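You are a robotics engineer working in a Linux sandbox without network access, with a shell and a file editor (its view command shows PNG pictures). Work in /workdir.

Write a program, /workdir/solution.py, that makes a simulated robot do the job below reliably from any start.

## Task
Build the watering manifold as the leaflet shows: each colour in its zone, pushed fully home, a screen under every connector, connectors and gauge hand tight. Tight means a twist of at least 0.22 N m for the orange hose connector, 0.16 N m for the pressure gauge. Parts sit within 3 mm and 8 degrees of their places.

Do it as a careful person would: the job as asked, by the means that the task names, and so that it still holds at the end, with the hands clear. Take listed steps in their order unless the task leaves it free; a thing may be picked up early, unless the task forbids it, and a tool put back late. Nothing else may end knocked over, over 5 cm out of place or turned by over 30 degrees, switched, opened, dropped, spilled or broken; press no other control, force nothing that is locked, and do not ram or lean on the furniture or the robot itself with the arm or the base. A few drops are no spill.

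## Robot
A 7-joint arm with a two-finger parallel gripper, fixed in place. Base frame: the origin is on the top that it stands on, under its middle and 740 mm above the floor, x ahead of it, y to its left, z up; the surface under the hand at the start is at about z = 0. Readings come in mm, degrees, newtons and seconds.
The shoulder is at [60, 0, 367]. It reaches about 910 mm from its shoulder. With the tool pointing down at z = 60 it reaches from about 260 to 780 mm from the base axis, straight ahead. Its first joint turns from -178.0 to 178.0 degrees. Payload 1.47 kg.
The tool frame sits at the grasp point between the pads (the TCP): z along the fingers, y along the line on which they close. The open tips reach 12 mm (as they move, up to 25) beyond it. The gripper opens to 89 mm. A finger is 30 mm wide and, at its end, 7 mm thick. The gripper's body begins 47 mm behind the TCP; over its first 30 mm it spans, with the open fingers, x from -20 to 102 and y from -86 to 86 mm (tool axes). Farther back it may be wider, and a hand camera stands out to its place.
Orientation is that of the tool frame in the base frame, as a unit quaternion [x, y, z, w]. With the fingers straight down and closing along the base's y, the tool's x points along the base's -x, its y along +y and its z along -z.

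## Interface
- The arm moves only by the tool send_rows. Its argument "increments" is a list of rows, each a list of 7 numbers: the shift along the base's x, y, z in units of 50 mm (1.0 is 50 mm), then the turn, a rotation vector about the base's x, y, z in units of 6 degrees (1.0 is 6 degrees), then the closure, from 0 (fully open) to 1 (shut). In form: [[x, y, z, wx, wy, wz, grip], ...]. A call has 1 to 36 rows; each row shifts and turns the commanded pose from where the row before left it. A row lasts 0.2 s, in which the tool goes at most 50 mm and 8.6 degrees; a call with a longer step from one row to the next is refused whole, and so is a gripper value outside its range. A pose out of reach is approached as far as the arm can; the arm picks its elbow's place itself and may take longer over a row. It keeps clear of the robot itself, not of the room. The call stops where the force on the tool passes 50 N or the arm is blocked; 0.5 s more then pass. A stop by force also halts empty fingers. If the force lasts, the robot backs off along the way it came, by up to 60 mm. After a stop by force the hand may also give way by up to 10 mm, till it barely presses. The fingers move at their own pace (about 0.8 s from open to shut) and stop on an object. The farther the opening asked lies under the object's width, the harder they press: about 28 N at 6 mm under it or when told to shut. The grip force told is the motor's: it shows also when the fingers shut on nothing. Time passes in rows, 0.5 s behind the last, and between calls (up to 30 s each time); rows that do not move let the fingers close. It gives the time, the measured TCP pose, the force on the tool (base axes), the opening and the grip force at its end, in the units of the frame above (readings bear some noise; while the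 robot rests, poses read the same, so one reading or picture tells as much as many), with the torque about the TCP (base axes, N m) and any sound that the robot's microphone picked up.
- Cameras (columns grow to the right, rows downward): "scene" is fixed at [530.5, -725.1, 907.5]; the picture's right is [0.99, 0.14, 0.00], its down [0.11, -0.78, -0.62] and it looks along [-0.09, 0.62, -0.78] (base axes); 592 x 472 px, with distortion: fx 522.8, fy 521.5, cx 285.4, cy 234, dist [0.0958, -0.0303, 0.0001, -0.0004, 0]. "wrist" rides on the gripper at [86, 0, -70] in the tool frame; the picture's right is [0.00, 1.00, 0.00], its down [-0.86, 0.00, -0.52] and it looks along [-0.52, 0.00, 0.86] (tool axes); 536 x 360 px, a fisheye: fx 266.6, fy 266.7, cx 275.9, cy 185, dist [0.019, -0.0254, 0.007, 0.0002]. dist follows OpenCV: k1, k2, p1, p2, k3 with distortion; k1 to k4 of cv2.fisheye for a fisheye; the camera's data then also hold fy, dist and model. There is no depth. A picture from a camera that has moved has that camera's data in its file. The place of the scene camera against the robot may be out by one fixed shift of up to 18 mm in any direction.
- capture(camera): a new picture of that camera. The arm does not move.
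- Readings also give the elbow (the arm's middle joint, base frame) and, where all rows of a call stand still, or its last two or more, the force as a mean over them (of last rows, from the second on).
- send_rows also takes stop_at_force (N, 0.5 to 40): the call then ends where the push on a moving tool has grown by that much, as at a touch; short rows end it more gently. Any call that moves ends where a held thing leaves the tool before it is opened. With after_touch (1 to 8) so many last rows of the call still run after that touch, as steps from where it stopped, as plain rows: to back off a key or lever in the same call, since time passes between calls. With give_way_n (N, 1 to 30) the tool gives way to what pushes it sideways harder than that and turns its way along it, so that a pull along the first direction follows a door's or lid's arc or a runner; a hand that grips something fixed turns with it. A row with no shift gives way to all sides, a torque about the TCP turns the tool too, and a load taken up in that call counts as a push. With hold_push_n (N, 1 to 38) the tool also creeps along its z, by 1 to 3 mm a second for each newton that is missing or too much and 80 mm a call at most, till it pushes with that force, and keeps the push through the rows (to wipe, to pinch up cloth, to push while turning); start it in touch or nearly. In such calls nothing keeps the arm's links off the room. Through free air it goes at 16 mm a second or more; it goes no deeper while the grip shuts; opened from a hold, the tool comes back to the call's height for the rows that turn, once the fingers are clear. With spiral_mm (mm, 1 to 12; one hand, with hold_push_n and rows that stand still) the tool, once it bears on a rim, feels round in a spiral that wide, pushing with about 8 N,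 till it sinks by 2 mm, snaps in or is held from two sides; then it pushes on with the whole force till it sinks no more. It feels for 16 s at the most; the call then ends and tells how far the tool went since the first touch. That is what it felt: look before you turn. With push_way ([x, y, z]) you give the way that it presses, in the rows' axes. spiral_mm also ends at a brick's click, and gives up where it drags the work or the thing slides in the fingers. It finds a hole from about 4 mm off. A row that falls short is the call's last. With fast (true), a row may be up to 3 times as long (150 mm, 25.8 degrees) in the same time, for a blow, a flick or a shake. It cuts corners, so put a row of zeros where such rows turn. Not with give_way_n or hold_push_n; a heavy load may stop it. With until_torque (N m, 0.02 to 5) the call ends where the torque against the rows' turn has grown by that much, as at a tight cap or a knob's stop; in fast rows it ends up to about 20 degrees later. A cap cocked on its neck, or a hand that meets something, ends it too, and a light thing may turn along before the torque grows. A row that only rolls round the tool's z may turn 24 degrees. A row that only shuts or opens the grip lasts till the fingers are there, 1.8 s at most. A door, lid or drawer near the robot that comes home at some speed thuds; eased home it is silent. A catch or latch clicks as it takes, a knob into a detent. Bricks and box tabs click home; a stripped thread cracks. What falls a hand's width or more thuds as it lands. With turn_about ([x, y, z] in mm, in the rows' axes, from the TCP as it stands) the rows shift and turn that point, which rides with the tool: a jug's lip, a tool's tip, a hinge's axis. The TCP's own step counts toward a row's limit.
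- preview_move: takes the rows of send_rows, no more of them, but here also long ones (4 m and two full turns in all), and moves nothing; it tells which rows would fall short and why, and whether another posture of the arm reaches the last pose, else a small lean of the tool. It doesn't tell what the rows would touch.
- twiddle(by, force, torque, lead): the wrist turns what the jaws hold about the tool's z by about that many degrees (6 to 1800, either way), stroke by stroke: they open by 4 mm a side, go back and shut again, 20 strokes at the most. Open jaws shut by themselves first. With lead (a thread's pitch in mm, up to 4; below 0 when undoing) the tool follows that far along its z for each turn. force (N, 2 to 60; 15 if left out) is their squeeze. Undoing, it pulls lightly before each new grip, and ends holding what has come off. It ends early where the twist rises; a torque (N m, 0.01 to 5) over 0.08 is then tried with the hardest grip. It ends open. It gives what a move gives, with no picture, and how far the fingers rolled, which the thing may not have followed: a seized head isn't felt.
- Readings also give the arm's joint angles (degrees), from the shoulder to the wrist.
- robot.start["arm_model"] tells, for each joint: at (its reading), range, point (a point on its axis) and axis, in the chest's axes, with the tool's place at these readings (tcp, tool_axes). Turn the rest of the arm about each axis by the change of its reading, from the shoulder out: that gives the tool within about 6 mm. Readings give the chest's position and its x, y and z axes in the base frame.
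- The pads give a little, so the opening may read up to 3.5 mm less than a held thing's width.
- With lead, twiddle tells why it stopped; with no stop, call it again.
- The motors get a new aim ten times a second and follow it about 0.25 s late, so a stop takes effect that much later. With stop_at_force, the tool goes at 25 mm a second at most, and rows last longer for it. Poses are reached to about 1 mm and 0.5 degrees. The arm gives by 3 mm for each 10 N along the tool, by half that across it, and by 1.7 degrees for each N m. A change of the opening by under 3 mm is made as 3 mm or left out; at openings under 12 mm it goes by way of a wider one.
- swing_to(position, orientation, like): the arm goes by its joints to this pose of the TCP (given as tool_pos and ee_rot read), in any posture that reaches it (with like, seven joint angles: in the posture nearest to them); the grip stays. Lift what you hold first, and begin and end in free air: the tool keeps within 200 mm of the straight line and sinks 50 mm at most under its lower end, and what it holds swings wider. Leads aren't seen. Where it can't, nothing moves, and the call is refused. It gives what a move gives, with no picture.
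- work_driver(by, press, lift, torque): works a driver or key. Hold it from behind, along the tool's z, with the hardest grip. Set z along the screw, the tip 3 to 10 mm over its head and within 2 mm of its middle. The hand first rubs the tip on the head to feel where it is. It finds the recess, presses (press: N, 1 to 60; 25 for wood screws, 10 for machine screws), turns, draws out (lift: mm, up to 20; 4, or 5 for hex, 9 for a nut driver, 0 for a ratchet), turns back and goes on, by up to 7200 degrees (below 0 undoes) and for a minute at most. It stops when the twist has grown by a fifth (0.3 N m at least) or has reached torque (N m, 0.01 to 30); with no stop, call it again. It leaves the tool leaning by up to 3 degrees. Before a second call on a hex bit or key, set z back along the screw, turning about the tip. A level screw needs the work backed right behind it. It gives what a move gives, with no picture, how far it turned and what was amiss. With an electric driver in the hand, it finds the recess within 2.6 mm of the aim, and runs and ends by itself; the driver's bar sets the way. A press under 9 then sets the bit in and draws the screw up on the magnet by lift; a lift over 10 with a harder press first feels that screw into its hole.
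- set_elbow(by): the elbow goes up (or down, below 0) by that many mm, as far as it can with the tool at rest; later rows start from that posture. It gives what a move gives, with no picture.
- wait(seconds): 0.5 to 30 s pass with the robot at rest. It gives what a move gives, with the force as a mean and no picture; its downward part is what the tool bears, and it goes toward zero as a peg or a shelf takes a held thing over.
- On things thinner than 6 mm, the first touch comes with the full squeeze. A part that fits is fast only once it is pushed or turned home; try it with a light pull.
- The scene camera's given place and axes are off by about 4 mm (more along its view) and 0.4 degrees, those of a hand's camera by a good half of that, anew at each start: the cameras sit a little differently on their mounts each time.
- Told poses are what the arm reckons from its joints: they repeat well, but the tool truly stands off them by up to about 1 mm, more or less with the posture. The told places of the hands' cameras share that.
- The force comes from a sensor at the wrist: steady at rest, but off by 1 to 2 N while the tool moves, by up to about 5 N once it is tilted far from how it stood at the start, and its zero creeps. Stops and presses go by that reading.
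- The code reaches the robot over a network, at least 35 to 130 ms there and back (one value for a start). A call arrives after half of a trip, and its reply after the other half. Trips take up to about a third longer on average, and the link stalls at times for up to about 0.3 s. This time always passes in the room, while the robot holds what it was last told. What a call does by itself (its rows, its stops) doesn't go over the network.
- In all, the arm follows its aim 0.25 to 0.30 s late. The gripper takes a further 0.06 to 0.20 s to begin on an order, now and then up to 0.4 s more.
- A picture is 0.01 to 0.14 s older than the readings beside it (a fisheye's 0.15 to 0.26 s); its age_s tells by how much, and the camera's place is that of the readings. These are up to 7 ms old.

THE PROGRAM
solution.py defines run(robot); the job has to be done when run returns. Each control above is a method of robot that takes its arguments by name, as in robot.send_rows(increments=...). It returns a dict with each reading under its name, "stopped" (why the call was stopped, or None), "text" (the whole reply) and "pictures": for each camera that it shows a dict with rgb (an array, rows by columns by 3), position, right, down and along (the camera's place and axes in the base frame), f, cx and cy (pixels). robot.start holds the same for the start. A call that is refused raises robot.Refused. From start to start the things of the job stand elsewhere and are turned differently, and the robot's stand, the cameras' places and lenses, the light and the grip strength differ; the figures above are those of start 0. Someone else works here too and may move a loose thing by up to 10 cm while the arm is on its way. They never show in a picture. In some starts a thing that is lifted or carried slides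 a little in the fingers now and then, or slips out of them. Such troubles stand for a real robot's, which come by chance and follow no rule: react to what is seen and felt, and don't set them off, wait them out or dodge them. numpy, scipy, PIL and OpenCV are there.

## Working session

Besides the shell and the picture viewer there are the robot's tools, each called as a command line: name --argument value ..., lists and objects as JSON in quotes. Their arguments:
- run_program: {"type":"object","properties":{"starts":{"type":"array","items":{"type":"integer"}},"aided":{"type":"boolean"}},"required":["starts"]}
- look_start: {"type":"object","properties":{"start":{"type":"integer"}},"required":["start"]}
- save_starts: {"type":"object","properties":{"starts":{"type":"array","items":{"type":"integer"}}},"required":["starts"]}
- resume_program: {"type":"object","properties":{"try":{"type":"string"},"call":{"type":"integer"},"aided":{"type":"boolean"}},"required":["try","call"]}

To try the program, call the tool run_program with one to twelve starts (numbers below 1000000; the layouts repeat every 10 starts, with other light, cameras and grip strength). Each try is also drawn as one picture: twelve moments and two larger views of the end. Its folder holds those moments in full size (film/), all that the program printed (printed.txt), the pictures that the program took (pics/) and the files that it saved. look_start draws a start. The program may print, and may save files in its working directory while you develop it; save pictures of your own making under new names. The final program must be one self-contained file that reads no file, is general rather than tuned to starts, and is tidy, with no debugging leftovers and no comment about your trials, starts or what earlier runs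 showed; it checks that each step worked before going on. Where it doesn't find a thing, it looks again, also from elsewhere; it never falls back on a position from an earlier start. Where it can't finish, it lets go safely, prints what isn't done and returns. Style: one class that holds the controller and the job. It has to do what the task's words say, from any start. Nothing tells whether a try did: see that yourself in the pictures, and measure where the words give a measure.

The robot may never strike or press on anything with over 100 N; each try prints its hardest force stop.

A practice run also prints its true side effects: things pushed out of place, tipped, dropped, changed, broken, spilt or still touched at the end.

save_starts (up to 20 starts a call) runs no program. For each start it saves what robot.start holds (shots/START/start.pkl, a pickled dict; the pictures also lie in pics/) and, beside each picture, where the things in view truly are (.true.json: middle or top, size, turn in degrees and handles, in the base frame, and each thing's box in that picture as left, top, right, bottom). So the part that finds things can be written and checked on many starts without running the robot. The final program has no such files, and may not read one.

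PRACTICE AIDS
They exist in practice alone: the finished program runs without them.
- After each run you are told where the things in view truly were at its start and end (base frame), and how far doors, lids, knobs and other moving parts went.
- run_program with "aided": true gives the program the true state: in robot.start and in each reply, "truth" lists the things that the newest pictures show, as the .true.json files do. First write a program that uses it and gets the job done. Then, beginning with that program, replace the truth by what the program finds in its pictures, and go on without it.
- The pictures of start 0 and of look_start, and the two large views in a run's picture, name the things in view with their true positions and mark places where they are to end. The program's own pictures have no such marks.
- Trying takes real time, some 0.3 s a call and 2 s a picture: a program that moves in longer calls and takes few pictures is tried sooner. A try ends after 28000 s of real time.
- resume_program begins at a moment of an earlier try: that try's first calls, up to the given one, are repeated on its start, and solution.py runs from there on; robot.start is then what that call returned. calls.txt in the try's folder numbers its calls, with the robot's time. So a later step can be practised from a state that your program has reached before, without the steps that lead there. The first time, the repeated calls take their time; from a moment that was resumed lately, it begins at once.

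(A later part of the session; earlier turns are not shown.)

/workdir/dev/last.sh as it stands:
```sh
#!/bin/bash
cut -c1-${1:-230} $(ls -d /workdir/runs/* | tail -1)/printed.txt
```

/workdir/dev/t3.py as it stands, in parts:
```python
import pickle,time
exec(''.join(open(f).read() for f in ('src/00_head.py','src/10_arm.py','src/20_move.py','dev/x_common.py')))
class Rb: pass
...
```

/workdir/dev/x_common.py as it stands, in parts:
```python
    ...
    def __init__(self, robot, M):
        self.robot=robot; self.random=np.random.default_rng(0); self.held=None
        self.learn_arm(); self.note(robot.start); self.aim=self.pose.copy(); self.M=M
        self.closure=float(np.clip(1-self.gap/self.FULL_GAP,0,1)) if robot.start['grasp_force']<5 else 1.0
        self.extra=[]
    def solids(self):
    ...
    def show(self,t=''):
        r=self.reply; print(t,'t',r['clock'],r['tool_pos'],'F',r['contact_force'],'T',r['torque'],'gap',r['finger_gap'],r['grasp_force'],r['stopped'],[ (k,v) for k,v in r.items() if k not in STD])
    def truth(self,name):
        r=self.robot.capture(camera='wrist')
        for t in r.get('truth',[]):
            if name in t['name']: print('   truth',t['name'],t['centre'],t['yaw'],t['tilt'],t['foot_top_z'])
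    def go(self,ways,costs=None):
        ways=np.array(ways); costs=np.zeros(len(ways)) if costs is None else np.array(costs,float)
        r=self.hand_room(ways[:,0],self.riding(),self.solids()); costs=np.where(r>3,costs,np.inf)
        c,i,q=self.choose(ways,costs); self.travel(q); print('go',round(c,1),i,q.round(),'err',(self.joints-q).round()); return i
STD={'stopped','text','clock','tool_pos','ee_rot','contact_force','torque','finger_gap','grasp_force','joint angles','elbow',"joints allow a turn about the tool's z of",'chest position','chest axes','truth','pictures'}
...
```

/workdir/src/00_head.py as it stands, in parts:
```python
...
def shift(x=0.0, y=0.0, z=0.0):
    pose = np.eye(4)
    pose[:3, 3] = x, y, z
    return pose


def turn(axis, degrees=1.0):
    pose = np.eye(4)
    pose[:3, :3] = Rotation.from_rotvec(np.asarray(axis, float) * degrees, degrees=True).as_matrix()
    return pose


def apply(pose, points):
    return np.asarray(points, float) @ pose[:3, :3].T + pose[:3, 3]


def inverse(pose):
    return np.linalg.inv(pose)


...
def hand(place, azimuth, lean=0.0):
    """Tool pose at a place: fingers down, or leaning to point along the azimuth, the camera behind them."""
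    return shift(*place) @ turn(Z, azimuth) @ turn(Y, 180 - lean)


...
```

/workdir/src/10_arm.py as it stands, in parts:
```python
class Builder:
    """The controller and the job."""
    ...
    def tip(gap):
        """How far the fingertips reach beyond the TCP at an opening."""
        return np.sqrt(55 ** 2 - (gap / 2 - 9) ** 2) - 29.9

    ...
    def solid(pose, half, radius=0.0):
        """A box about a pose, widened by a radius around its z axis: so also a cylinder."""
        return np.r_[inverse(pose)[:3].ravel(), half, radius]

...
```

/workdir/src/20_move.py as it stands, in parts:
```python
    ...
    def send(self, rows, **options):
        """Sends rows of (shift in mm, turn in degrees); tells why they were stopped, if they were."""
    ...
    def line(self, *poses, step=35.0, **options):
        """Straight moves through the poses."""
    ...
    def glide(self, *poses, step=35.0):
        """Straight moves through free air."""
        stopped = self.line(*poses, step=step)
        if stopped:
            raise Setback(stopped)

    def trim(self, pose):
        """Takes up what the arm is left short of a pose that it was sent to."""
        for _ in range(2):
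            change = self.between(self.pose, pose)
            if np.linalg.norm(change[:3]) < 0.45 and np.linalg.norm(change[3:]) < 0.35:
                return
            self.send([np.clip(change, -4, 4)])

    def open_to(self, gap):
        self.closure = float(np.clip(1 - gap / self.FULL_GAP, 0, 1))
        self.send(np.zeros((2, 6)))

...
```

run_program --starts '[2]' --aided true

```text
start 2: the program ran to its end; ended at 72 s after 56 calls; force stops 0; side effects: none; picture: runs/007_start2/film.png
truly, at the start (base frame, mm): filter screen middle [570.0, 243.0, 7.0], turned 10.0 degrees; filter screen middle [363.0, 126.0, 7.0], turned -149.0 degrees; filter screen middle [407.0, -24.0, 7.0], turned -169.0 degrees; white riser middle [711.0, 258.0, 11.0], turned -162.0 degrees; red shut-off valve middle [218.0, 172.0, 14.0], turned 81.0 degrees; orange hose connector middle [460.0, -5.0, 18.0], turned -70.0 degrees; grey riser middle [587.0, 323.0, 11.0], turned -55.0 degrees; blue shut-off valve middle [346.0, -20.0, 14.0], turned 1.0 degrees; orange hose connector middle [675.0, 72.0, 18.0], turned 149.0 degrees; purple riser middle [618.0, -6.0, 11.0], turned 94.0 degrees; green shut-off valve middle [294.0, 366.0, 14.0], turned 180.0 degrees; orange hose connector middle [459.0, 296.0, 18.0], turned 144.0 degrees; pressure gauge middle [317.0, 270.0, 20.0], turned 60.0 degrees; plywood screen holder middle [460.0, 183.0, 11.0], turned 180.0 degrees; manifold leaflet middle [460.0, -166.0, 131.0], turned -180.0 degrees
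truly, at the end (base frame, mm): filter screen middle [570.0, 256.0, 6.0], turned 40.0 degrees; filter screen middle [363.0, 126.0, 7.0], turned -149.0 degrees; filter screen middle [407.0, -24.0, 7.0], turned -169.0 degrees; white riser middle [711.0, 258.0, 11.0], turned -162.0 degrees; red shut-off valve middle [218.0, 172.0, 14.0], turned 81.0 degrees; orange hose connector middle [460.0, -5.0, 18.0], turned -70.0 degrees; grey riser middle [500.0, 63.0, 89.0], turned 74.0 degrees; blue shut-off valve middle [346.0, -20.0, 14.0], turned 1.0 degrees; orange hose connector middle [675.0, 72.0, 18.0], turned 149.0 degrees; purple riser middle [618.0, -6.0, 11.0], turned 94.0 degrees; green shut-off valve middle [294.0, 366.0, 14.0], turned 180.0 degrees; orange hose connector middle [459.0, 296.0, 18.0], turned 144.0 degrees; pressure gauge middle [317.0, 270.0, 20.0], turned 60.0 degrees; plywood screen holder middle [471.0, 214.0, 11.0], turned -178.0 degrees; manifold leaflet middle [460.0, -166.0, 131.0], turned -180.0 degrees; yellow tube middle [805.0, 98.0, 3.0]
uch as was asked; the commanded pose now lies on the row's line, as far along as the tool got
top 126.8 t 52.4 [500.4, 63.1, 151.2] F [-0.5, 0.0, 0.4] T [0.0, -0.05, 0.0] gap 0.0 22.1 stopped in row 23: the force on the tool changed by as much as was asked; the commanded pose now lies on the row's line, as far along as the tool got [('stopped in row 23', "the force on the tool changed by as much as was asked; the commanded pose now lies on the row's line, as far along as the tool got")]
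top 126.8 t 53.6 [500.6, 63.1, 151.2] F [-0.9, -0.3, 2.6] T [0.0, -0.03, 0.0] gap 0.0 22.4 None [('mean force', [-0.89, -0.27, 2.5])]
top 127.0 t 54.8 [501.1, 62.8, 151.4] F [-2.0, -0.7, 6.6] T [-0.04, 0.03, -0.01] gap 0.0 21.9 None [('mean force', [-1.96, -0.64, 6.56])]
top 126.9 t 56.0 [500.8, 62.8, 151.3] F [-2.1, -0.4, 7.9] T [-0.07, 0.05, 0.0] gap 0.0 21.8 None [('mean force', [-2.17, -0.58, 8.02])]
top 126.9 t 57.2 [501.1, 62.7, 151.3] F [-3.6, -0.9, 12.0] T [-0.06, 0.1, -0.01] gap 0.0 22.0 None [('mean force', [-3.6, -0.8, 12.11])]
top 126.9 t 58.4 [501.1, 62.8, 151.3] F [-5.1, -0.9, 14.4] T [-0.07, 0.11, 0.0] gap 0.0 21.8 None [('mean force', [-4.96, -0.92, 14.45])]
top 126.9 t 59.6 [501.4, 62.8, 151.3] F [-6.7, -1.0, 18.8] T [-0.13, 0.2, 0.0] gap 0.0 21.3 None [('mean force', [-6.84, -1.16, 18.74])]
top 127.0 t 60.8 [501.8, 62.7, 151.4] F [-7.8, -1.2, 20.9] T [-0.16, 0.21, -0.01] gap 0.0 21.9 None [('mean force', [-7.62, -1.35, 20.81])]
top 127.1 t 62.0 [502.3, 62.6, 151.5] F [-8.5, -2.5, 24.4] T [-0.19, 0.26, 0.0] gap 0.0 22.6 None [('mean force', [-8.54, -2.56, 24.51])]
top 127.0 t 63.1 [502.3, 62.6, 151.4] F [-9.6, -1.6, 28.3] T [-0.2, 0.36, -0.01] gap 0.0 22.0 None [('mean force', [-9.68, -1.69, 27.98])]
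top 127.0 t 64.3 [502.3, 62.6, 151.4] F [-10.8, -1.8, 30.7] T [-0.18, 0.37, -0.02] gap 0.0 21.9 None [('mean force', [-10.92, -1.76, 30.61])]
top 127.0 t 65.5 [502.3, 62.6, 151.4] F [-12.2, -1.9, 32.7] T [-0.2, 0.37, -0.01] gap 0.0 22.2 None [('mean force', [-11.99, -1.93, 32.82])]
top 127.2 t 66.7 [502.4, 62.9, 151.6] F [-14.2, -2.3, 37.1] T [-0.19, 0.45, -0.03] gap 0.0 21.3 None [('mean force', [-14.22, -2.2, 37.24])]
top 127.1 t 67.9 [502.4, 62.9, 151.5] F [-15.5, -2.2, 39.6] T [-0.22, 0.46, -0.02] gap 0.0 21.8 None [('mean force', [-15.38, -2.35, 39.46])]
top 127.1 t 69.1 [502.4, 62.9, 151.5] F [-17.5, -2.6, 43.8] T [-0.24, 0.54, -0.02] gap 0.0 22.1 None [('mean force', [-17.59, -2.61, 43.91])]
   truth grey riser [500.0, 63.0, 89.0] 74.0 180 [51.0, 127.0]
```

```bash
cd /workdir; dev/last.sh
```

```text
go 0.9 1 [ 48.  50. -21.  89.  22.  46. -17.] err [-1. -0.  1. -0. -1. -0.  1.]
   truth grey riser [587.0, 323.0, 11.0] -55.0 90 [-2.0, 25.0]
at t 8.3 [587.4, 323.4, 25.9] F [0.1, -0.2, -0.4] T [0.04, 0.02, 0.01] gap 49.9 0.1 None []
shut t 9.7 [587.5, 323.3, 25.6] F [-0.2, -0.2, 0.8] T [0.06, -0.09, 0.01] gap 26.4 28.2 None [('mean force', [-0.23, -0.11, 0.65])]
[[  0.     0.     1.   -38.57]
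 [ -0.    -1.     0.    -0.18]
 [  1.    -0.    -0.    14.27]
 [  0.     0.     0.     1.  ]]
   truth grey riser [586.0, 323.0, 101.0] 112.0 90 [88.0, 115.0]
go 1.6 6 [ 41.  68. -10.  73. -42. 115. 147.] err [ 1.  0. -2. -0.  1. -1. -1.]
[[  0.    -0.97  -0.26 503.65]
 [ -0.     0.26  -0.97  76.78]
 [  1.     0.    -0.   104.58]
 [  0.     0.     0.     1.  ]]
over t 17.7 [503.8, 76.5, 110.4] F [0.3, -0.2, 0.6] T [0.13, -0.03, -0.07] gap 26.4 27.9 None []
   truth grey riser [500.0, 63.0, 109.0] 74.0 180 [71.0, 147.0]
stopped in row 24: the force on the tool changed by as much as was asked; the commanded pose now lies on the row's line, as far along as the tool got
touch t 23.1 [503.6, 76.7, 90.3] F [0.2, -0.1, 1.4] T [0.1, -0.02, -0.02] gap 26.4 27.9 stopped in row 24: the force on the tool changed by as much as was asked; the commanded pose now lies on the row's line, as far along as the t
depth 14.28164895304964
   truth grey riser [500.0, 63.0, 89.0] 74.0 180 [51.0, 127.0]
d 14.3 t 24.3 [503.6, 76.8, 90.3] F [-0.4, 0.0, 3.8] T [0.09, -0.02, -0.04] gap 26.4 28.0 None [('mean force', [-0.35, 0.22, 3.47])]
d 14.4 t 25.5 [503.6, 76.8, 90.2] F [-2.2, 0.3, 8.5] T [0.04, -0.02, -0.06] gap 26.4 27.6 None [('mean force', [-2.3, 0.51, 8.44])]
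d 14.4 t 26.7 [503.6, 76.8, 90.2] F [-3.3, 0.5, 11.0] T [0.04, 0.01, -0.04] gap 26.4 28.7 None [('mean force', [-3.24, 0.5, 11.04])]
d 14.4 t 27.9 [503.6, 76.8, 90.2] F [-5.3, 0.7, 16.4] T [0.08, 0.04, -0.03] gap 26.4 27.8 None [('mean force', [-5.38, 0.68, 16.25])]
d 14.4 t 29.1 [503.6, 76.8, 90.2] F [-6.4, 0.7, 19.0] T [0.1, 0.06, -0.04] gap 26.4 27.5 None [('mean force', [-6.35, 0.76, 18.83])]
d 14.5 t 30.3 [503.7, 76.8, 90.1] F [-8.2, 1.1, 23.7] T [0.03, 0.12, -0.1] gap 26.4 27.8 None [('mean force', [-8.22, 0.9, 23.69])]
d 14.6 t 31.5 [503.7, 76.8, 90.0] F [-9.2, 0.9, 26.2] T [0.01, 0.14, -0.12] gap 26.4 27.6 None [('mean force', [-9.24, 0.97, 26.04])]
d 15.6 t 32.7 [504.0, 76.7, 89.0] F [-9.5, 1.7, 29.4] T [-0.2, 0.22, -0.24] gap 26.4 27.8 None [('mean force', [-9.63, 1.63, 29.34])]
d 16.4 t 33.9 [504.0, 76.8, 88.2] F [-9.8, 1.9, 29.8] T [-0.24, 0.24, -0.17] gap 26.4 28.0 None [('mean force', [-9.5, 1.82, 29.63])]
d 18.2 t 35.0 [503.9, 76.8, 86.4] F [-9.7, 2.0, 29.6] T [-0.27, 0.24, -0.19] gap 26.4 28.5 None [('mean force', [-9.51, 1.91, 29.52])]
d 19.6 t 36.2 [504.0, 76.8, 85.0] F [-10.2, 0.5, 29.1] T [-0.16, 0.17, 0.05] gap 26.4 28.0 None [('mean force', [-9.95, 1.7, 29.49])]
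d 19.6 t 37.4 [504.1, 76.7, 85.0] F [-12.4, 2.6, 34.7] T [0.03, 0.29, -0.19] gap 26.4 27.4 None [('mean force', [-11.85, 1.62, 33.66])]
   truth grey riser [500.0, 63.0, 89.0] 74.0 180 [51.0, 127.0]
clock: 37.4
tool_pos: [504.1, 76.7, 85.0]
ee_rot: [0.423, -0.56, 0.43, 0.568]
contact_force: [-12.4, 2.6, 34.7]
mean force: [-11.85, 1.62, 33.66]
torque: [0.03, 0.29, -0.19]
finger_gap: 26.4
grasp_force: 27.4
joint angles: [41.7, 81.6, -13.1, 60.2, -37.8, 115.1, 146.8]
elbow: [290.0, 189.0, 358.9]
joints allow a turn about the tool's z of: [60.0, -330.0]
chest position: [-0.1, 0.1, 367.1]
chest axes: [[1.0, 0.0, 0.0006], [0.0, 1.0, 0.0001], [-0.0006, -0.0001, 1.0]]
open t 39.7 [503.9, 76.8, 85.0] F [0.3, -0.1, 0.4] T [0.06, 0.01, -0.06] gap 50.4 0.1 None [('mean force', [0.37, -0.06, 0.5])]
go 0.8 2 [  3.   6.   5. 132.  -1.  42. 129.] err [ 2. -0. -2.  0.  1. -0. -1.]
stopped in row 23: the force on the tool changed by as much as was asked; the commanded pose now lies on the row's line, as far along as the tool got
top 126.8 t 52.4 [500.4, 63.1, 151.2] F [-0.5, 0.0, 0.4] T [0.0, -0.05, 0.0] gap 0.0 22.1 stopped in row 23: the force on the tool changed by as much as was asked; the commanded pose now lies on the row's line, as far along as the
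top 126.8 t 53.6 [500.6, 63.1, 151.2] F [-0.9, -0.3, 2.6] T [0.0, -0.03, 0.0] gap 0.0 22.4 None [('mean force', [-0.89, -0.27, 2.5])]
top 127.0 t 54.8 [501.1, 62.8, 151.4] F [-2.0, -0.7, 6.6] T [-0.04, 0.03, -0.01] gap 0.0 21.9 None [('mean force', [-1.96, -0.64, 6.56])]
top 126.9 t 56.0 [500.8, 62.8, 151.3] F [-2.1, -0.4, 7.9] T [-0.07, 0.05, 0.0] gap 0.0 21.8 None [('mean force', [-2.17, -0.58, 8.02])]
top 126.9 t 57.2 [501.1, 62.7, 151.3] F [-3.6, -0.9, 12.0] T [-0.06, 0.1, -0.01] gap 0.0 22.0 None [('mean force', [-3.6, -0.8, 12.11])]
top 126.9 t 58.4 [501.1, 62.8, 151.3] F [-5.1, -0.9, 14.4] T [-0.07, 0.11, 0.0] gap 0.0 21.8 None [('mean force', [-4.96, -0.92, 14.45])]
top 126.9 t 59.6 [501.4, 62.8, 151.3] F [-6.7, -1.0, 18.8] T [-0.13, 0.2, 0.0] gap 0.0 21.3 None [('mean force', [-6.84, -1.16, 18.74])]
top 127.0 t 60.8 [501.8, 62.7, 151.4] F [-7.8, -1.2, 20.9] T [-0.16, 0.21, -0.01] gap 0.0 21.9 None [('mean force', [-7.62, -1.35, 20.81])]
top 127.1 t 62.0 [502.3, 62.6, 151.5] F [-8.5, -2.5, 24.4] T [-0.19, 0.26, 0.0] gap 0.0 22.6 None [('mean force', [-8.54, -2.56, 24.51])]
top 127.0 t 63.1 [502.3, 62.6, 151.4] F [-9.6, -1.6, 28.3] T [-0.2, 0.36, -0.01] gap 0.0 22.0 None [('mean force', [-9.68, -1.69, 27.98])]
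top 127.0 t 64.3 [502.3, 62.6, 151.4] F [-10.8, -1.8, 30.7] T [-0.18, 0.37, -0.02] gap 0.0 21.9 None [('mean force', [-10.92, -1.76, 30.61])]
top 127.0 t 65.5 [502.3, 62.6, 151.4] F [-12.2, -1.9, 32.7] T [-0.2, 0.37, -0.01] gap 0.0 22.2 None [('mean force', [-11.99, -1.93, 32.82])]
top 127.2 t 66.7 [502.4, 62.9, 151.6] F [-14.2, -2.3, 37.1] T [-0.19, 0.45, -0.03] gap 0.0 21.3 None [('mean force', [-14.22, -2.2, 37.24])]
top 127.1 t 67.9 [502.4, 62.9, 151.5] F [-15.5, -2.2, 39.6] T [-0.22, 0.46, -0.02] gap 0.0 21.8 None [('mean force', [-15.38, -2.35, 39.46])]
top 127.1 t 69.1 [502.4, 62.9, 151.5] F [-17.5, -2.6, 43.8] T [-0.24, 0.54, -0.02] gap 0.0 22.1 None [('mean force', [-17.59, -2.61, 43.91])]
   truth grey riser [500.0, 63.0, 89.0] 74.0 180 [51.0, 127.0]
```

```bash
cd /workdir; python3 - <<'E'
s=open('dev/x_common.py').read()
s=s.replace("""print(t,'t',r['clock'],r['tool_pos'],'F',r['contact_force'],'T',r['torque'],'gap',r['finger_gap'],r['grasp_force'],r['stopped'],[ (k,v) for k,v in r.items() if k not in STD])""","""print(t,'t',r['clock'],r['tool_pos'],'F',r['contact_force'],'T',r['torque'],'gap',r['finger_gap'],r['grasp_force'],[ (k,v) for k,v in r.items() if k not in STD and k!='mean force' and 'as much as' not in str(v)],'STOP' if r['stopped'] else '')""")
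s=s.replace("self.extra=[]","self.extra=[self.solid(M@shift(0,-135,12),(150,45,13))]")
open('dev/x_common.py','w').write(s)
E
cat > dev/x_r.py <<'E'
def run(robot):
    b=Builder(robot,shift(460,63,-2)@turn(Z,180))
    b.open_to(50)
    t=b.pose.copy(); t[:3,3]=[500,63,127+3]; b.glide(t); b.trim(t); b.open_to(0); b.show('grip')
    for k in range(14):
        b.send([[0,0,1,0,0,0],[0]*6,[0]*6]); b.show('pull')
        if b.force[2]<-28: break
    b.truth('grey')
    b.glide(t)
    for k in range(16):
        b.send([[0,0,-1,0,0,0],[0]*6,[0]*6]); b.show('push')
        if b.force[2]>30: break
    b.truth('grey')
    b.send([[0,0,b.force[2]*.4,0,0,0]]); b.show()
    for k in range(3):
        b.send([[0,0,0,0,0,3],[0]*6,[0]*6]); b.show('twist')
    b.truth('grey')
    b.open_to(50); b.glide(shift(z=80)@b.aim); b.open_to(70)
    # valve
    V=shift(300.2,366,17.5)@turn(X,-90)@shift(z=-33)
    g=hand(apply(V,(0,0,5))*[1,1,0]+[0,0,-2+b.tip(33.6)+4],90)@turn(Z,180)
    print(g)
    i=b.go([[shift(z=60)@g,shift(z=30)@g,g]]); b.truth('green')
    b.open_to(52); b.glide(g); b.trim(g); b.show('at'); b.open_to(0); b.show('shut'); b.truth('green')
    b.in_hand=inverse(b.pose)@V; b.held=P; print(b.in_hand)
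    b.glide(shift(z=90)@g); b.truth('green')
    T=[shift(500,63,127)@turn(Z,a)@inverse(b.in_hand) for a in range(0,360,15)]
    T=[t for t in T if t[1,2]<0.01]
    i=b.go([[shift(z=z)@t for z in (40,10,-20)]+[shift(z=-15)@t@shift(z=-50)] for t in T]); t=T[i]; print(t)
    b.glide(shift(z=6)@t); b.trim(shift(z=6)@t); b.show('over'); b.truth('green')
    b.line(shift(z=-25)@t,step=1,stop_at_force=4); b.show('touch'); print('depth',t[2,3]-b.pose[2,3]); b.truth('green')
E
cat src/00_head.py src/10_arm.py src/20_move.py dev/x_common.py dev/x_r.py > solution.py
```

```text
(no output)
```

resume_program --try "runs/007_start2" --call 56 --aided true

```text
start 2: the program ran to its end; ended at 142 s after 61 calls; force stops 0; side effects: mf valve2 is still touched; picture: runs/008_start2/film.png
truly, at the start (base frame, mm): filter screen middle [570.0, 243.0, 7.0], turned 10.0 degrees; filter screen middle [363.0, 126.0, 7.0], turned -149.0 degrees; filter screen middle [407.0, -24.0, 7.0], turned -169.0 degrees; white riser middle [711.0, 258.0, 11.0], turned -162.0 degrees; red shut-off valve middle [218.0, 172.0, 14.0], turned 81.0 degrees; orange hose connector middle [460.0, -5.0, 18.0], turned -70.0 degrees; grey riser middle [587.0, 323.0, 11.0], turned -55.0 degrees; blue shut-off valve middle [346.0, -20.0, 14.0], turned 1.0 degrees; orange hose connector middle [675.0, 72.0, 18.0], turned 149.0 degrees; purple riser middle [618.0, -6.0, 11.0], turned 94.0 degrees; green shut-off valve middle [294.0, 366.0, 14.0], turned 180.0 degrees; orange hose connector middle [459.0, 296.0, 18.0], turned 144.0 degrees; pressure gauge middle [317.0, 270.0, 20.0], turned 60.0 degrees; plywood screen holder middle [460.0, 183.0, 11.0], turned 180.0 degrees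; manifold leaflet middle [460.0, -166.0, 131.0], turned -180.0 degrees
truly, at the end (base frame, mm): filter screen middle [570.0, 256.0, 6.0], turned 40.0 degrees; filter screen middle [363.0, 126.0, 7.0], turned -149.0 degrees; filter screen middle [407.0, -24.0, 7.0], turned -169.0 degrees; white riser middle [711.0, 258.0, 11.0], turned -162.0 degrees; red shut-off valve middle [218.0, 172.0, 14.0], turned 81.0 degrees; orange hose connector middle [460.0, -5.0, 18.0], turned -70.0 degrees; grey riser middle [501.0, 63.0, 89.0], turned 83.0 degrees; blue shut-off valve middle [346.0, -20.0, 14.0], turned 1.0 degrees; orange hose connector middle [675.0, 72.0, 18.0], turned 149.0 degrees; purple riser middle [618.0, -6.0, 11.0], turned 94.0 degrees; green shut-off valve middle [505.0, 59.0, 160.0], turned 61.0 degrees; orange hose connector middle [459.0, 296.0, 18.0], turned 144.0 degrees; pressure gauge middle [317.0, 270.0, 20.0], turned 60.0 degrees; plywood screen holder middle [471.0, 214.0, 11.0], turned -178.0 degrees; manifold leaflet middle [460.0, -166.0, 131.0], turned -180.0 degrees; yellow tube middle [805.0, 98.0, 3.0]
00.0, 62.6, 129.4] F [-4.9, -1.0, 9.4] T [0.02, 0.05, 0.01] gap 26.8 28.4 [] 
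push t 100.7 [500.1, 62.6, 129.4] F [-6.0, -1.0, 11.6] T [-0.02, 0.09, 0.02] gap 26.8 27.7 [] 
push t 101.9 [500.1, 62.6, 129.4] F [-7.4, -1.0, 14.1] T [-0.02, 0.07, 0.02] gap 26.8 27.8 [] 
push t 103.1 [500.1, 62.6, 129.4] F [-8.4, -1.2, 16.4] T [-0.02, 0.12, 0.02] gap 26.8 28.2 [] 
push t 104.3 [500.1, 62.6, 129.4] F [-9.5, -1.4, 18.7] T [-0.02, 0.21, 0.02] gap 26.8 28.3 [] 
push t 105.5 [500.2, 62.7, 129.4] F [-10.8, -1.5, 21.3] T [-0.03, 0.23, 0.01] gap 26.8 28.1 [] 
push t 106.7 [500.2, 62.7, 129.4] F [-11.9, -1.9, 23.6] T [-0.01, 0.28, 0.0] gap 26.8 28.2 [] 
push t 107.9 [500.3, 62.7, 129.4] F [-12.8, -2.0, 25.4] T [-0.02, 0.24, 0.06] gap 26.8 27.3 [] 
push t 109.1 [500.3, 62.7, 129.4] F [-13.9, -2.1, 27.9] T [-0.04, 0.33, 0.0] gap 26.8 27.6 [] 
push t 110.3 [500.3, 62.7, 129.4] F [-15.2, -2.2, 30.5] T [-0.01, 0.4, 0.02] gap 26.8 27.7 [] 
   truth grey riser [500.0, 63.0, 89.0] 74.0 180 [51.0, 127.0]
 t 111.1 [500.1, 62.7, 129.4] F [-2.0, -0.5, 2.8] T [0.03, -0.03, 0.01] gap 26.8 28.1 [] 
twist t 112.3 [500.1, 62.5, 129.4] F [-1.7, -0.4, 2.9] T [0.02, -0.04, 0.0] gap 26.8 27.6 [] 
twist t 113.5 [500.2, 62.5, 129.4] F [-1.6, -0.6, 2.8] T [0.07, -0.04, -0.01] gap 26.8 27.8 [] 
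twist t 114.7 [500.3, 62.5, 129.4] F [-1.5, -0.4, 3.0] T [0.05, -0.02, 0.0] gap 26.8 27.5 [] 
   truth grey riser [500.0, 63.0, 89.0] 83.0 180 [51.0, 127.0]
[[  0.     1.     0.   300.2 ]
 [  1.    -0.     0.   338.  ]
 [  0.     0.    -1.    26.54]
 [  0.     0.     0.     1.  ]]
go 0.8 0 [ 45.  19.   9. 140.  -8.  21. -29.] err [-0.  0.  0. -0. -1. -0.  1.]
at t 127.3 [300.6, 338.6, 27.2] F [-0.9, 1.0, 5.0] T [0.12, 0.11, -0.01] gap 52.8 1.6 [] 
shut t 129.3 [302.3, 338.6, 31.6] F [-1.4, -1.5, 14.5] T [0.18, 0.36, 0.04] gap 37.9 25.4 [] 
[[ 0.   -0.01  1.   -5.68]
 [ 1.    0.01 -0.   -2.01]
 [-0.01  1.    0.01 14.08]
 [ 0.    0.    0.    1.  ]]
go 1.6 6 [ 47.  56. -10.  94. -51. 104. 151.] err [ 1.  0. -2. -0.  1. -1. -1.]
[[ -0.    -1.     0.01 497.9 ]
 [  0.01  -0.01  -1.    77.1 ]
 [  1.    -0.     0.01 132.6 ]
 [  0.     0.     0.     1.  ]]
over t 138.9 [497.6, 77.1, 138.8] F [-0.5, -0.3, -0.4] T [0.02, 0.01, 0.04] gap 34.0 26.9 [] 
   truth green shut-off valve [504.0, 58.0, 169.0] 61.0 1 [136.0, 203.0]
touch t 142.1 [498.6, 77.7, 129.8] F [-0.7, -0.8, 0.9] T [0.01, -0.01, 0.07] gap 34.0 26.3 [] STOP
depth 2.80000000000004
   truth green shut-off valve [505.0, 59.0, 160.0] 61.0 1 [127.0, 194.0]
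```

```bash
cd /workdir; dev/last.sh 200
```

```text
grip t 76.0 [500.1, 62.6, 130.0] F [-0.6, -0.2, -0.3] T [0.03, -0.08, 0.01] gap 26.8 27.6 [] 
pull t 77.2 [499.9, 62.5, 131.1] F [-0.6, -0.1, -0.2] T [0.01, -0.08, 0.0] gap 26.8 28.3 [] 
pull t 78.4 [500.2, 62.7, 131.9] F [-0.2, -0.3, -0.6] T [0.03, -0.03, -0.01] gap 26.8 27.7 [] 
pull t 79.6 [500.0, 62.6, 132.6] F [0.0, -0.1, -0.4] T [0.01, 0.0, 0.01] gap 26.8 27.9 [] 
pull t 80.8 [499.8, 62.7, 133.6] F [-0.4, 0.0, -0.4] T [0.02, -0.06, 0.0] gap 26.8 28.2 [] 
pull t 82.0 [499.7, 62.5, 134.5] F [-0.1, -0.4, -0.5] T [0.05, 0.0, -0.01] gap 26.8 27.8 [] 
pull t 83.2 [499.9, 62.7, 136.3] F [0.0, -0.1, -0.1] T [0.03, 0.01, -0.01] gap 26.8 27.9 [] 
pull t 84.4 [500.1, 62.6, 137.2] F [-0.4, 0.0, -0.3] T [0.0, -0.05, 0.0] gap 26.8 27.7 [] 
pull t 85.6 [499.9, 62.5, 138.3] F [-0.4, 0.0, -0.5] T [0.01, -0.04, 0.0] gap 26.8 28.6 [] 
pull t 86.8 [499.9, 62.5, 139.1] F [-0.3, -0.1, -0.4] T [0.02, -0.05, 0.0] gap 26.8 27.7 [] 
pull t 88.0 [499.8, 62.5, 139.5] F [-0.6, -0.4, -0.5] T [0.06, -0.08, 0.0] gap 26.8 27.9 [] 
pull t 89.2 [499.7, 62.6, 140.8] F [-0.6, -0.3, -0.6] T [0.05, -0.09, -0.01] gap 26.8 27.7 [] 
pull t 90.3 [499.8, 62.6, 141.5] F [-0.3, -0.3, -0.6] T [0.04, -0.05, 0.0] gap 26.8 27.7 [] 
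pull t 91.5 [499.8, 62.4, 142.6] F [-0.5, -0.3, -0.6] T [0.05, -0.08, 0.0] gap 26.8 28.0 [] 
pull t 92.7 [500.0, 62.5, 144.4] F [-0.5, -0.2, -0.7] T [0.04, -0.08, 0.01] gap 26.8 28.0 [] 
   truth grey riser [500.0, 63.0, 104.0] 74.0 180 [66.0, 142.0]
push t 94.8 [500.0, 62.6, 129.4] F [-0.4, -0.1, 0.8] T [0.0, -0.03, 0.01] gap 26.8 28.1 [] 
push t 96.0 [500.0, 62.6, 129.4] F [-1.6, -0.2, 2.4] T [0.0, -0.06, 0.01] gap 26.8 27.7 [] 
push t 97.2 [500.0, 62.6, 129.4] F [-2.6, -0.2, 4.9] T [-0.03, 0.0, 0.01] gap 26.8 27.2 [] 
push t 98.3 [500.0, 62.6, 129.4] F [-3.9, -0.6, 7.1] T [0.0, 0.0, 0.01] gap 26.8 28.5 [] 
push t 99.5 [500.0, 62.6, 129.4] F [-4.9, -1.0, 9.4] T [0.02, 0.05, 0.01] gap 26.8 28.4 [] 
push t 100.7 [500.1, 62.6, 129.4] F [-6.0, -1.0, 11.6] T [-0.02, 0.09, 0.02] gap 26.8 27.7 [] 
push t 101.9 [500.1, 62.6, 129.4] F [-7.4, -1.0, 14.1] T [-0.02, 0.07, 0.02] gap 26.8 27.8 [] 
push t 103.1 [500.1, 62.6, 129.4] F [-8.4, -1.2, 16.4] T [-0.02, 0.12, 0.02] gap 26.8 28.2 [] 
push t 104.3 [500.1, 62.6, 129.4] F [-9.5, -1.4, 18.7] T [-0.02, 0.21, 0.02] gap 26.8 28.3 [] 
push t 105.5 [500.2, 62.7, 129.4] F [-10.8, -1.5, 21.3] T [-0.03, 0.23, 0.01] gap 26.8 28.1 [] 
push t 106.7 [500.2, 62.7, 129.4] F [-11.9, -1.9, 23.6] T [-0.01, 0.28, 0.0] gap 26.8 28.2 [] 
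push t 107.9 [500.3, 62.7, 129.4] F [-12.8, -2.0, 25.4] T [-0.02, 0.24, 0.06] gap 26.8 27.3 [] 
push t 109.1 [500.3, 62.7, 129.4] F [-13.9, -2.1, 27.9] T [-0.04, 0.33, 0.0] gap 26.8 27.6 [] 
push t 110.3 [500.3, 62.7, 129.4] F [-15.2, -2.2, 30.5] T [-0.01, 0.4, 0.02] gap 26.8 27.7 [] 
   truth grey riser [500.0, 63.0, 89.0] 74.0 180 [51.0, 127.0]
 t 111.1 [500.1, 62.7, 129.4] F [-2.0, -0.5, 2.8] T [0.03, -0.03, 0.01] gap 26.8 28.1 [] 
twist t 112.3 [500.1, 62.5, 129.4] F [-1.7, -0.4, 2.9] T [0.02, -0.04, 0.0] gap 26.8 27.6 [] 
twist t 113.5 [500.2, 62.5, 129.4] F [-1.6, -0.6, 2.8] T [0.07, -0.04, -0.01] gap 26.8 27.8 [] 
twist t 114.7 [500.3, 62.5, 129.4] F [-1.5, -0.4, 3.0] T [0.05, -0.02, 0.0] gap 26.8 27.5 [] 
   truth grey riser [500.0, 63.0, 89.0] 83.0 180 [51.0, 127.0]
[[  0.     1.     0.   300.2 ]
 [  1.    -0.     0.   338.  ]
 [  0.     0.    -1.    26.54]
 [  0.     0.     0.     1.  ]]
go 0.8 0 [ 45.  19.   9. 140.  -8.  21. -29.] err [-0.  0.  0. -0. -1. -0.  1.]
at t 127.3 [300.6, 338.6, 27.2] F [-0.9, 1.0, 5.0] T [0.12, 0.11, -0.01] gap 52.8 1.6 [] 
shut t 129.3 [302.3, 338.6, 31.6] F [-1.4, -1.5, 14.5] T [0.18, 0.36, 0.04] gap 37.9 25.4 [] 
[[ 0.   -0.01  1.   -5.68]
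 [ 1.    0.01 -0.   -2.01]
 [-0.01  1.    0.01 14.08]
 [ 0.    0.    0.    1.  ]]
go 1.6 6 [ 47.  56. -10.  94. -51. 104. 151.] err [ 1.  0. -2. -0.  1. -1. -1.]
[[ -0.    -1.     0.01 497.9 ]
 [  0.01  -0.01  -1.    77.1 ]
 [  1.    -0.     0.01 132.6 ]
 [  0.     0.     0.     1.  ]]
over t 138.9 [497.6, 77.1, 138.8] F [-0.5, -0.3, -0.4] T [0.02, 0.01, 0.04] gap 34.0 26.9 [] 
   truth green shut-off valve [504.0, 58.0, 169.0] 61.0 1 [136.0, 203.0]
touch t 142.1 [498.6, 77.7, 129.8] F [-0.7, -0.8, 0.9] T [0.01, -0.01, 0.07] gap 34.0 26.3 [] STOP
depth 2.80000000000004
   truth green shut-off valve [505.0, 59.0, 160.0] 61.0 1 [127.0, 194.0]
```

```bash
cd /workdir; cat > dev/x_r.py <<'E'
def run(robot):
    b=Builder(robot,shift(460,63,-2)@turn(Z,180))
    b.send(np.zeros((3,6)),hold_push_n=10,spiral_mm=4,push_way=[0,0,-1]); b.show('spiral'); print(b.reply['text']); b.truth('green'); b.truth('grey')
    for f in (15,25,35):
        b.send(np.zeros((10,6)),hold_push_n=f,push_way=[0,0,-1]); b.show('hold %d'%f); b.truth('')if 0 else (b.truth('green'),b.truth('grey'))
    print(b.reply['text'])
    for k in range(10):
        b.send([[0,0,1.5,0,0,0],[0]*6,[0]*6]); b.show('pull')
        if b.force[2]<-12: break
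    b.truth('green'); b.truth('grey')
E
cat src/00_head.py src/10_arm.py src/20_move.py dev/x_common.py dev/x_r.py > solution.py; tail -1 runs/008_start2/calls.txt
```

```text
117 142.1 s capture
```

resume_program --try "runs/008_start2" --call 115 --aided true

```text
start 2: the program ran to its end; ended at 166 s after 24 calls; force stops 0; side effects: mf riser1 is still touched; picture: runs/009_start2/film.png
truly, at the start (base frame, mm): filter screen middle [570.0, 243.0, 7.0], turned 10.0 degrees; filter screen middle [363.0, 126.0, 7.0], turned -149.0 degrees; filter screen middle [407.0, -24.0, 7.0], turned -169.0 degrees; white riser middle [711.0, 258.0, 11.0], turned -162.0 degrees; red shut-off valve middle [218.0, 172.0, 14.0], turned 81.0 degrees; orange hose connector middle [460.0, -5.0, 18.0], turned -70.0 degrees; grey riser middle [587.0, 323.0, 11.0], turned -55.0 degrees; blue shut-off valve middle [346.0, -20.0, 14.0], turned 1.0 degrees; orange hose connector middle [675.0, 72.0, 18.0], turned 149.0 degrees; purple riser middle [618.0, -6.0, 11.0], turned 94.0 degrees; green shut-off valve middle [294.0, 366.0, 14.0], turned 180.0 degrees; orange hose connector middle [459.0, 296.0, 18.0], turned 144.0 degrees; pressure gauge middle [317.0, 270.0, 20.0], turned 60.0 degrees; plywood screen holder middle [460.0, 183.0, 11.0], turned 180.0 degrees; manifold leaflet middle [460.0, -166.0, 131.0], turned -180.0 degrees
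truly, at the end (base frame, mm): filter screen middle [363.0, 126.0, 7.0], turned -149.0 degrees; filter screen middle [407.0, -24.0, 7.0], turned -169.0 degrees; white riser middle [711.0, 258.0, 11.0], turned -162.0 degrees; red shut-off valve middle [218.0, 172.0, 14.0], turned 81.0 degrees; orange hose connector middle [460.0, -5.0, 18.0], turned -70.0 degrees; grey riser middle [500.0, 63.0, 95.0], turned 83.0 degrees; blue shut-off valve middle [346.0, -20.0, 14.0], turned 1.0 degrees; orange hose connector middle [675.0, 72.0, 18.0], turned 149.0 degrees; purple riser middle [618.0, -6.0, 11.0], turned 94.0 degrees; green shut-off valve middle [505.0, 59.0, 147.0], turned 59.0 degrees; orange hose connector middle [459.0, 296.0, 18.0], turned 144.0 degrees; pressure gauge middle [317.0, 270.0, 20.0], turned 60.0 degrees; plywood screen holder middle [471.0, 214.0, 11.0], turned -178.0 degrees; manifold leaflet middle [460.0, -166.0, 131.0], turned -180.0 degrees; yellow tube middle [805.0, 98.0, 3.0]; yellow stem plug middle [805.0, -9.0, 5.0], turned 0.0 degrees
0.0, 0.0, 1.0]]
stopped in row 3: it sank and bears again, or is held from two sides; the commanded pose is now the measured one
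   truth green shut-off valve [506.0, 60.0, 141.0] 61.0 0 [108.0, 174.0]
   truth grey riser [500.0, 63.0, 89.0] 83.0 180 [51.0, 127.0]
hold 15 t 148.2 [500.7, 79.0, 109.8] F [-4.1, -0.3, 14.5] T [-0.06, 0.11, 0.03] gap 34.0 26.8 [] 
   truth green shut-off valve [507.0, 60.0, 141.0] 61.0 0 [108.0, 174.0]
   truth grey riser [500.0, 63.0, 89.0] 83.0 180 [51.0, 127.0]
hold 25 t 150.9 [500.8, 78.9, 109.3] F [-6.6, 1.0, 24.2] T [-0.41, 0.14, -0.07] gap 34.0 27.0 [] 
   truth green shut-off valve [507.0, 60.0, 141.0] 61.0 0 [108.0, 174.0]
   truth grey riser [500.0, 63.0, 89.0] 83.0 180 [51.0, 127.0]
hold 35 t 154.2 [499.8, 78.9, 84.9] F [-9.7, 1.1, 23.7] T [-0.15, 0.38, 0.01] gap 26.4 26.6 [] 
   truth green shut-off valve [505.0, 60.0, 141.0] 58.0 0 [108.0, 174.0]
   truth grey riser [500.0, 63.0, 89.0] 82.0 180 [51.0, 127.0]
clock: 154.2
tool_pos: [499.8, 78.9, 84.9]
ee_rot: [0.491, -0.495, 0.506, 0.508]
contact_force: [-9.7, 1.1, 23.7]
mean force: [-7.48, 0.09, 22.47]
torque: [-0.15, 0.38, 0.01]
finger_gap: 26.4
grasp_force: 26.6
joint angles: [47.6, 71.9, -12.0, 81.2, -46.5, 102.5, 152.6]
elbow: [267.0, 210.0, 409.1]
joints allow a turn about the tool's z of: [60.0, -340.0]
chest position: [0.0, 0.1, 367.1]
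chest axes: [[1.0, 0.0, 0.0004], [0.0, 1.0, 0.0001], [-0.0004, -0.0001, 1.0]]
pull t 155.5 [499.8, 78.9, 84.9] F [-7.2, 0.9, 19.0] T [-0.08, 0.34, -0.04] gap 26.4 26.0 [] 
pull t 156.7 [499.8, 78.9, 84.9] F [-6.5, 0.5, 16.5] T [-0.07, 0.3, -0.01] gap 26.4 26.1 [] 
pull t 157.9 [499.8, 78.9, 84.9] F [-5.5, 0.6, 13.9] T [-0.05, 0.28, 0.01] gap 26.4 25.6 [] 
pull t 159.1 [499.8, 78.9, 84.9] F [-3.6, 0.0, 8.6] T [-0.03, 0.19, 0.03] gap 26.4 26.2 [] 
pull t 160.2 [499.7, 78.9, 85.0] F [-2.6, 0.1, 5.9] T [-0.02, 0.13, 0.05] gap 26.4 25.1 [] 
pull t 161.4 [499.7, 78.9, 85.1] F [-0.8, -0.5, 0.4] T [0.0, 0.03, 0.08] gap 26.4 25.8 [] 
pull t 162.6 [499.9, 79.0, 86.5] F [-1.3, -1.2, -0.9] T [-0.02, 0.02, 0.11] gap 26.4 25.7 [] 
pull t 163.8 [500.0, 79.0, 87.4] F [-0.7, -0.8, -0.8] T [-0.01, 0.02, 0.06] gap 26.4 25.5 [] 
pull t 165.0 [499.9, 79.0, 89.2] F [-0.5, -0.6, -0.6] T [0.02, 0.01, 0.04] gap 26.4 25.7 [] 
pull t 166.2 [499.8, 79.1, 90.8] F [-0.9, -0.6, -0.8] T [0.01, 0.02, 0.11] gap 26.4 25.7 [] 
   truth green shut-off valve [505.0, 59.0, 147.0] 59.0 1 [114.0, 180.0]
   truth grey riser [500.0, 63.0, 95.0] 83.0 179 [57.0, 133.0]
```

```bash
cd /workdir; dev/last.sh 400; tail -22 runs/008_start2/calls.txt | tail -6
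```

```text
spiral t 145.5 [500.1, 79.4, 110.0] F [-0.6, -0.5, 0.5] T [-0.02, 0.02, 0.05] gap 34.0 26.9 [('the tool went since the first touch', [1.0, 1.5, -19.4]), ('stopped in row 3', 'it sank and bears again, or is held from two sides; the commanded pose is now the measured one')] STOP
clock: 145.5
tool_pos: [500.1, 79.4, 110.0]
ee_rot: [0.494, -0.497, 0.506, 0.502]
contact_force: [-0.6, -0.5, 0.5]
mean force: [-1.04, -0.26, 5.22]
torque: [-0.02, 0.02, 0.05]
finger_gap: 34.0
grasp_force: 26.9
joint angles: [47.8, 67.1, -11.9, 85.4, -47.5, 102.4, 152.5]
elbow: [263.2, 208.0, 434.2]
joints allow a turn about the tool's z of: [70.0, -340.0]
the tool went since the first touch: [1.0, 1.5, -19.4]
chest position: [0.1, 0.1, 367.1]
chest axes: [[1.0, 0.0, 0.0], [0.0, 1.0, 0.0], [0.0, 0.0, 1.0]]
stopped in row 3: it sank and bears again, or is held from two sides; the commanded pose is now the measured one
   truth green shut-off valve [506.0, 60.0, 141.0] 61.0 0 [108.0, 174.0]
   truth grey riser [500.0, 63.0, 89.0] 83.0 180 [51.0, 127.0]
hold 15 t 148.2 [500.7, 79.0, 109.8] F [-4.1, -0.3, 14.5] T [-0.06, 0.11, 0.03] gap 34.0 26.8 [] 
   truth green shut-off valve [507.0, 60.0, 141.0] 61.0 0 [108.0, 174.0]
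   truth grey riser [500.0, 63.0, 89.0] 83.0 180 [51.0, 127.0]
hold 25 t 150.9 [500.8, 78.9, 109.3] F [-6.6, 1.0, 24.2] T [-0.41, 0.14, -0.07] gap 34.0 27.0 [] 
   truth green shut-off valve [507.0, 60.0, 141.0] 61.0 0 [108.0, 174.0]
   truth grey riser [500.0, 63.0, 89.0] 83.0 180 [51.0, 127.0]
hold 35 t 154.2 [499.8, 78.9, 84.9] F [-9.7, 1.1, 23.7] T [-0.15, 0.38, 0.01] gap 26.4 26.6 [] 
   truth green shut-off valve [505.0, 60.0, 141.0] 58.0 0 [108.0, 174.0]
   truth grey riser [500.0, 63.0, 89.0] 82.0 180 [51.0, 127.0]
clock: 154.2
tool_pos: [499.8, 78.9, 84.9]
ee_rot: [0.491, -0.495, 0.506, 0.508]
contact_force: [-9.7, 1.1, 23.7]
mean force: [-7.48, 0.09, 22.47]
torque: [-0.15, 0.38, 0.01]
finger_gap: 26.4
grasp_force: 26.6
joint angles: [47.6, 71.9, -12.0, 81.2, -46.5, 102.5, 152.6]
elbow: [267.0, 210.0, 409.1]
joints allow a turn about the tool's z of: [60.0, -340.0]
chest position: [0.0, 0.1, 367.1]
chest axes: [[1.0, 0.0, 0.0004], [0.0, 1.0, 0.0001], [-0.0004, -0.0001, 1.0]]
pull t 155.5 [499.8, 78.9, 84.9] F [-7.2, 0.9, 19.0] T [-0.08, 0.34, -0.04] gap 26.4 26.0 [] 
pull t 156.7 [499.8, 78.9, 84.9] F [-6.5, 0.5, 16.5] T [-0.07, 0.3, -0.01] gap 26.4 26.1 [] 
pull t 157.9 [499.8, 78.9, 84.9] F [-5.5, 0.6, 13.9] T [-0.05, 0.28, 0.01] gap 26.4 25.6 [] 
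pull t 159.1 [499.8, 78.9, 84.9] F [-3.6, 0.0, 8.6] T [-0.03, 0.19, 0.03] gap 26.4 26.2 [] 
pull t 160.2 [499.7, 78.9, 85.0] F [-2.6, 0.1, 5.9] T [-0.02, 0.13, 0.05] gap 26.4 25.1 [] 
pull t 161.4 [499.7, 78.9, 85.1] F [-0.8, -0.5, 0.4] T [0.0, 0.03, 0.08] gap 26.4 25.8 [] 
pull t 162.6 [499.9, 79.0, 86.5] F [-1.3, -1.2, -0.9] T [-0.02, 0.02, 0.11] gap 26.4 25.7 [] 
pull t 163.8 [500.0, 79.0, 87.4] F [-0.7, -0.8, -0.8] T [-0.01, 0.02, 0.06] gap 26.4 25.5 [] 
pull t 165.0 [499.9, 79.0, 89.2] F [-0.5, -0.6, -0.6] T [0.02, 0.01, 0.04] gap 26.4 25.7 [] 
pull t 166.2 [499.8, 79.1, 90.8] F [-0.9, -0.6, -0.8] T [0.01, 0.02, 0.11] gap 26.4 25.7 [] 
   truth green shut-off valve [505.0, 59.0, 147.0] 59.0 1 [114.0, 180.0]
   truth grey riser [500.0, 63.0, 95.0] 83.0 179 [57.0, 133.0]
112 137.2 s swing_to
113 138.1 s send_rows
114 138.9 s send_rows
115 139.0 s capture
116 142.1 s send_rows
117 142.1 s capture
```

```bash
cd /workdir; cat >> dev/x_common.py <<'E'
def pulltest(b,name,lim=12,n=8):
    for k in range(n):
        b.send([[0,0,1.5,0,0,0],[0]*6,[0]*6])
        if b.force[2]<-lim: break
    b.show('pulled %d'%k); b.truth(name)
def side_fit(b,W,g,seat,name,opening,under=False):
    b.open_to(opening); i=b.go([[shift(z=60)@g,shift(z=30)@g,g]]); b.truth(name)
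    b.glide(g); b.trim(g); b.show('at'); b.open_to(0); b.show('shut')
    b.in_hand=inverse(b.pose)@W; b.held=P
    b.glide(shift(z=90)@g)
    T=[shift(*seat)@turn(Z,a)@inverse(b.in_hand) for a in range(0,360,15)]
    T=[t for t in T if t[1,2]<0.01]
    i=b.go([[shift(z=z)@t for z in (40,10,-20)]+[shift(z=-15)@t@shift(z=-35)] for t in T]); t=T[i]
    b.glide(shift(z=6)@t); b.trim(shift(z=6)@t); b.show('over'); b.truth(name)
    b.line(shift(z=-25)@t,step=1,stop_at_force=3); b.show('touch depth %.1f'%(t[2,3]-b.pose[2,3]))
    if t[2,3]-b.pose[2,3]<8:
        b.send(np.zeros((3,6)),hold_push_n=10,spiral_mm=4,push_way=[0,0,-1]); b.show('spiral')
    b.truth(name); return t
E
cat > dev/x_r.py <<'E'
def run(robot):
    b=Builder(robot,shift(460,63,-2)@turn(Z,180))
    b.open_to(0)
    T=[hand([420+15,63,70+b.tip(0)],a) for a in (90,270)]
    i=b.go([[shift(z=z)@t for z in (30,0)] for t in T]); t=T[i]; b.glide(shift(z=5)@t); b.line(shift(z=-15)@t,step=1,stop_at_force=3); b.show('rim %.1f'%(b.pose[2,3]-b.tip(0)))
    b.glide(shift(z=10)@t); t=shift(x=-87)@t; b.glide(shift(z=10)@t);  b.line(shift(z=-15)@t,step=1,stop_at_force=3); b.show('port %.1f'%(b.pose[2,3]-b.tip(0))); b.glide(shift(z=60)@t)
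    g=hand([587,323,-2+b.tip(27)+2],35)
    W=shift(587,323,11.35); W[:3,:3]=np.array([g[:3,2],-g[:3,1],g[:3,0]]).T; W=W@shift(z=-38)
    t=side_fit(b,W,g,(500,63,68),'grey',50)
    for f in (8,15,22):
        b.send(np.zeros((10,6)),hold_push_n=f,push_way=[0,0,-1]); b.show('hold %d'%f); b.truth('grey')
    b.send([[0,0,8,0,0,0]]); pulltest(b,'grey')
    b.line(shift(z=-25)@t,step=1,stop_at_force=3); b.show('down')
    b.open_to(50); b.held=None; b.glide(b.aim@shift(z=-35), shift(z=70)@b.aim@shift(z=-35))
    b.open_to(0)
    T=[hand([500,63,127+b.tip(0)+5],a) for a in range(0,360,30)]
    i=b.go([[shift(z=z)@t for z in (30,0,-30)] for t in T]); t=T[i]; b.glide(t)
    b.line(shift(z=-35)@t,step=1,stop_at_force=3); b.show('top %.1f'%(b.pose[2,3]-b.tip(0)))
    b.send(np.zeros((15,6)),hold_push_n=38); b.show('top %.1f'%(b.pose[2,3]-b.tip(0))); b.truth('grey')
    b.glide(shift(z=10)@t); b.open_to(50); b.glide(shift(z=-22)@t); b.open_to(0); pulltest(b,'grey')
    b.line(shift(z=-35)@t,step=1,stop_at_force=3); b.open_to(50); b.glide(shift(z=50)@t)
E
cat src/00_head.py src/10_arm.py src/20_move.py dev/x_common.py dev/x_r.py > solution.py
```

```text
(no output)
```

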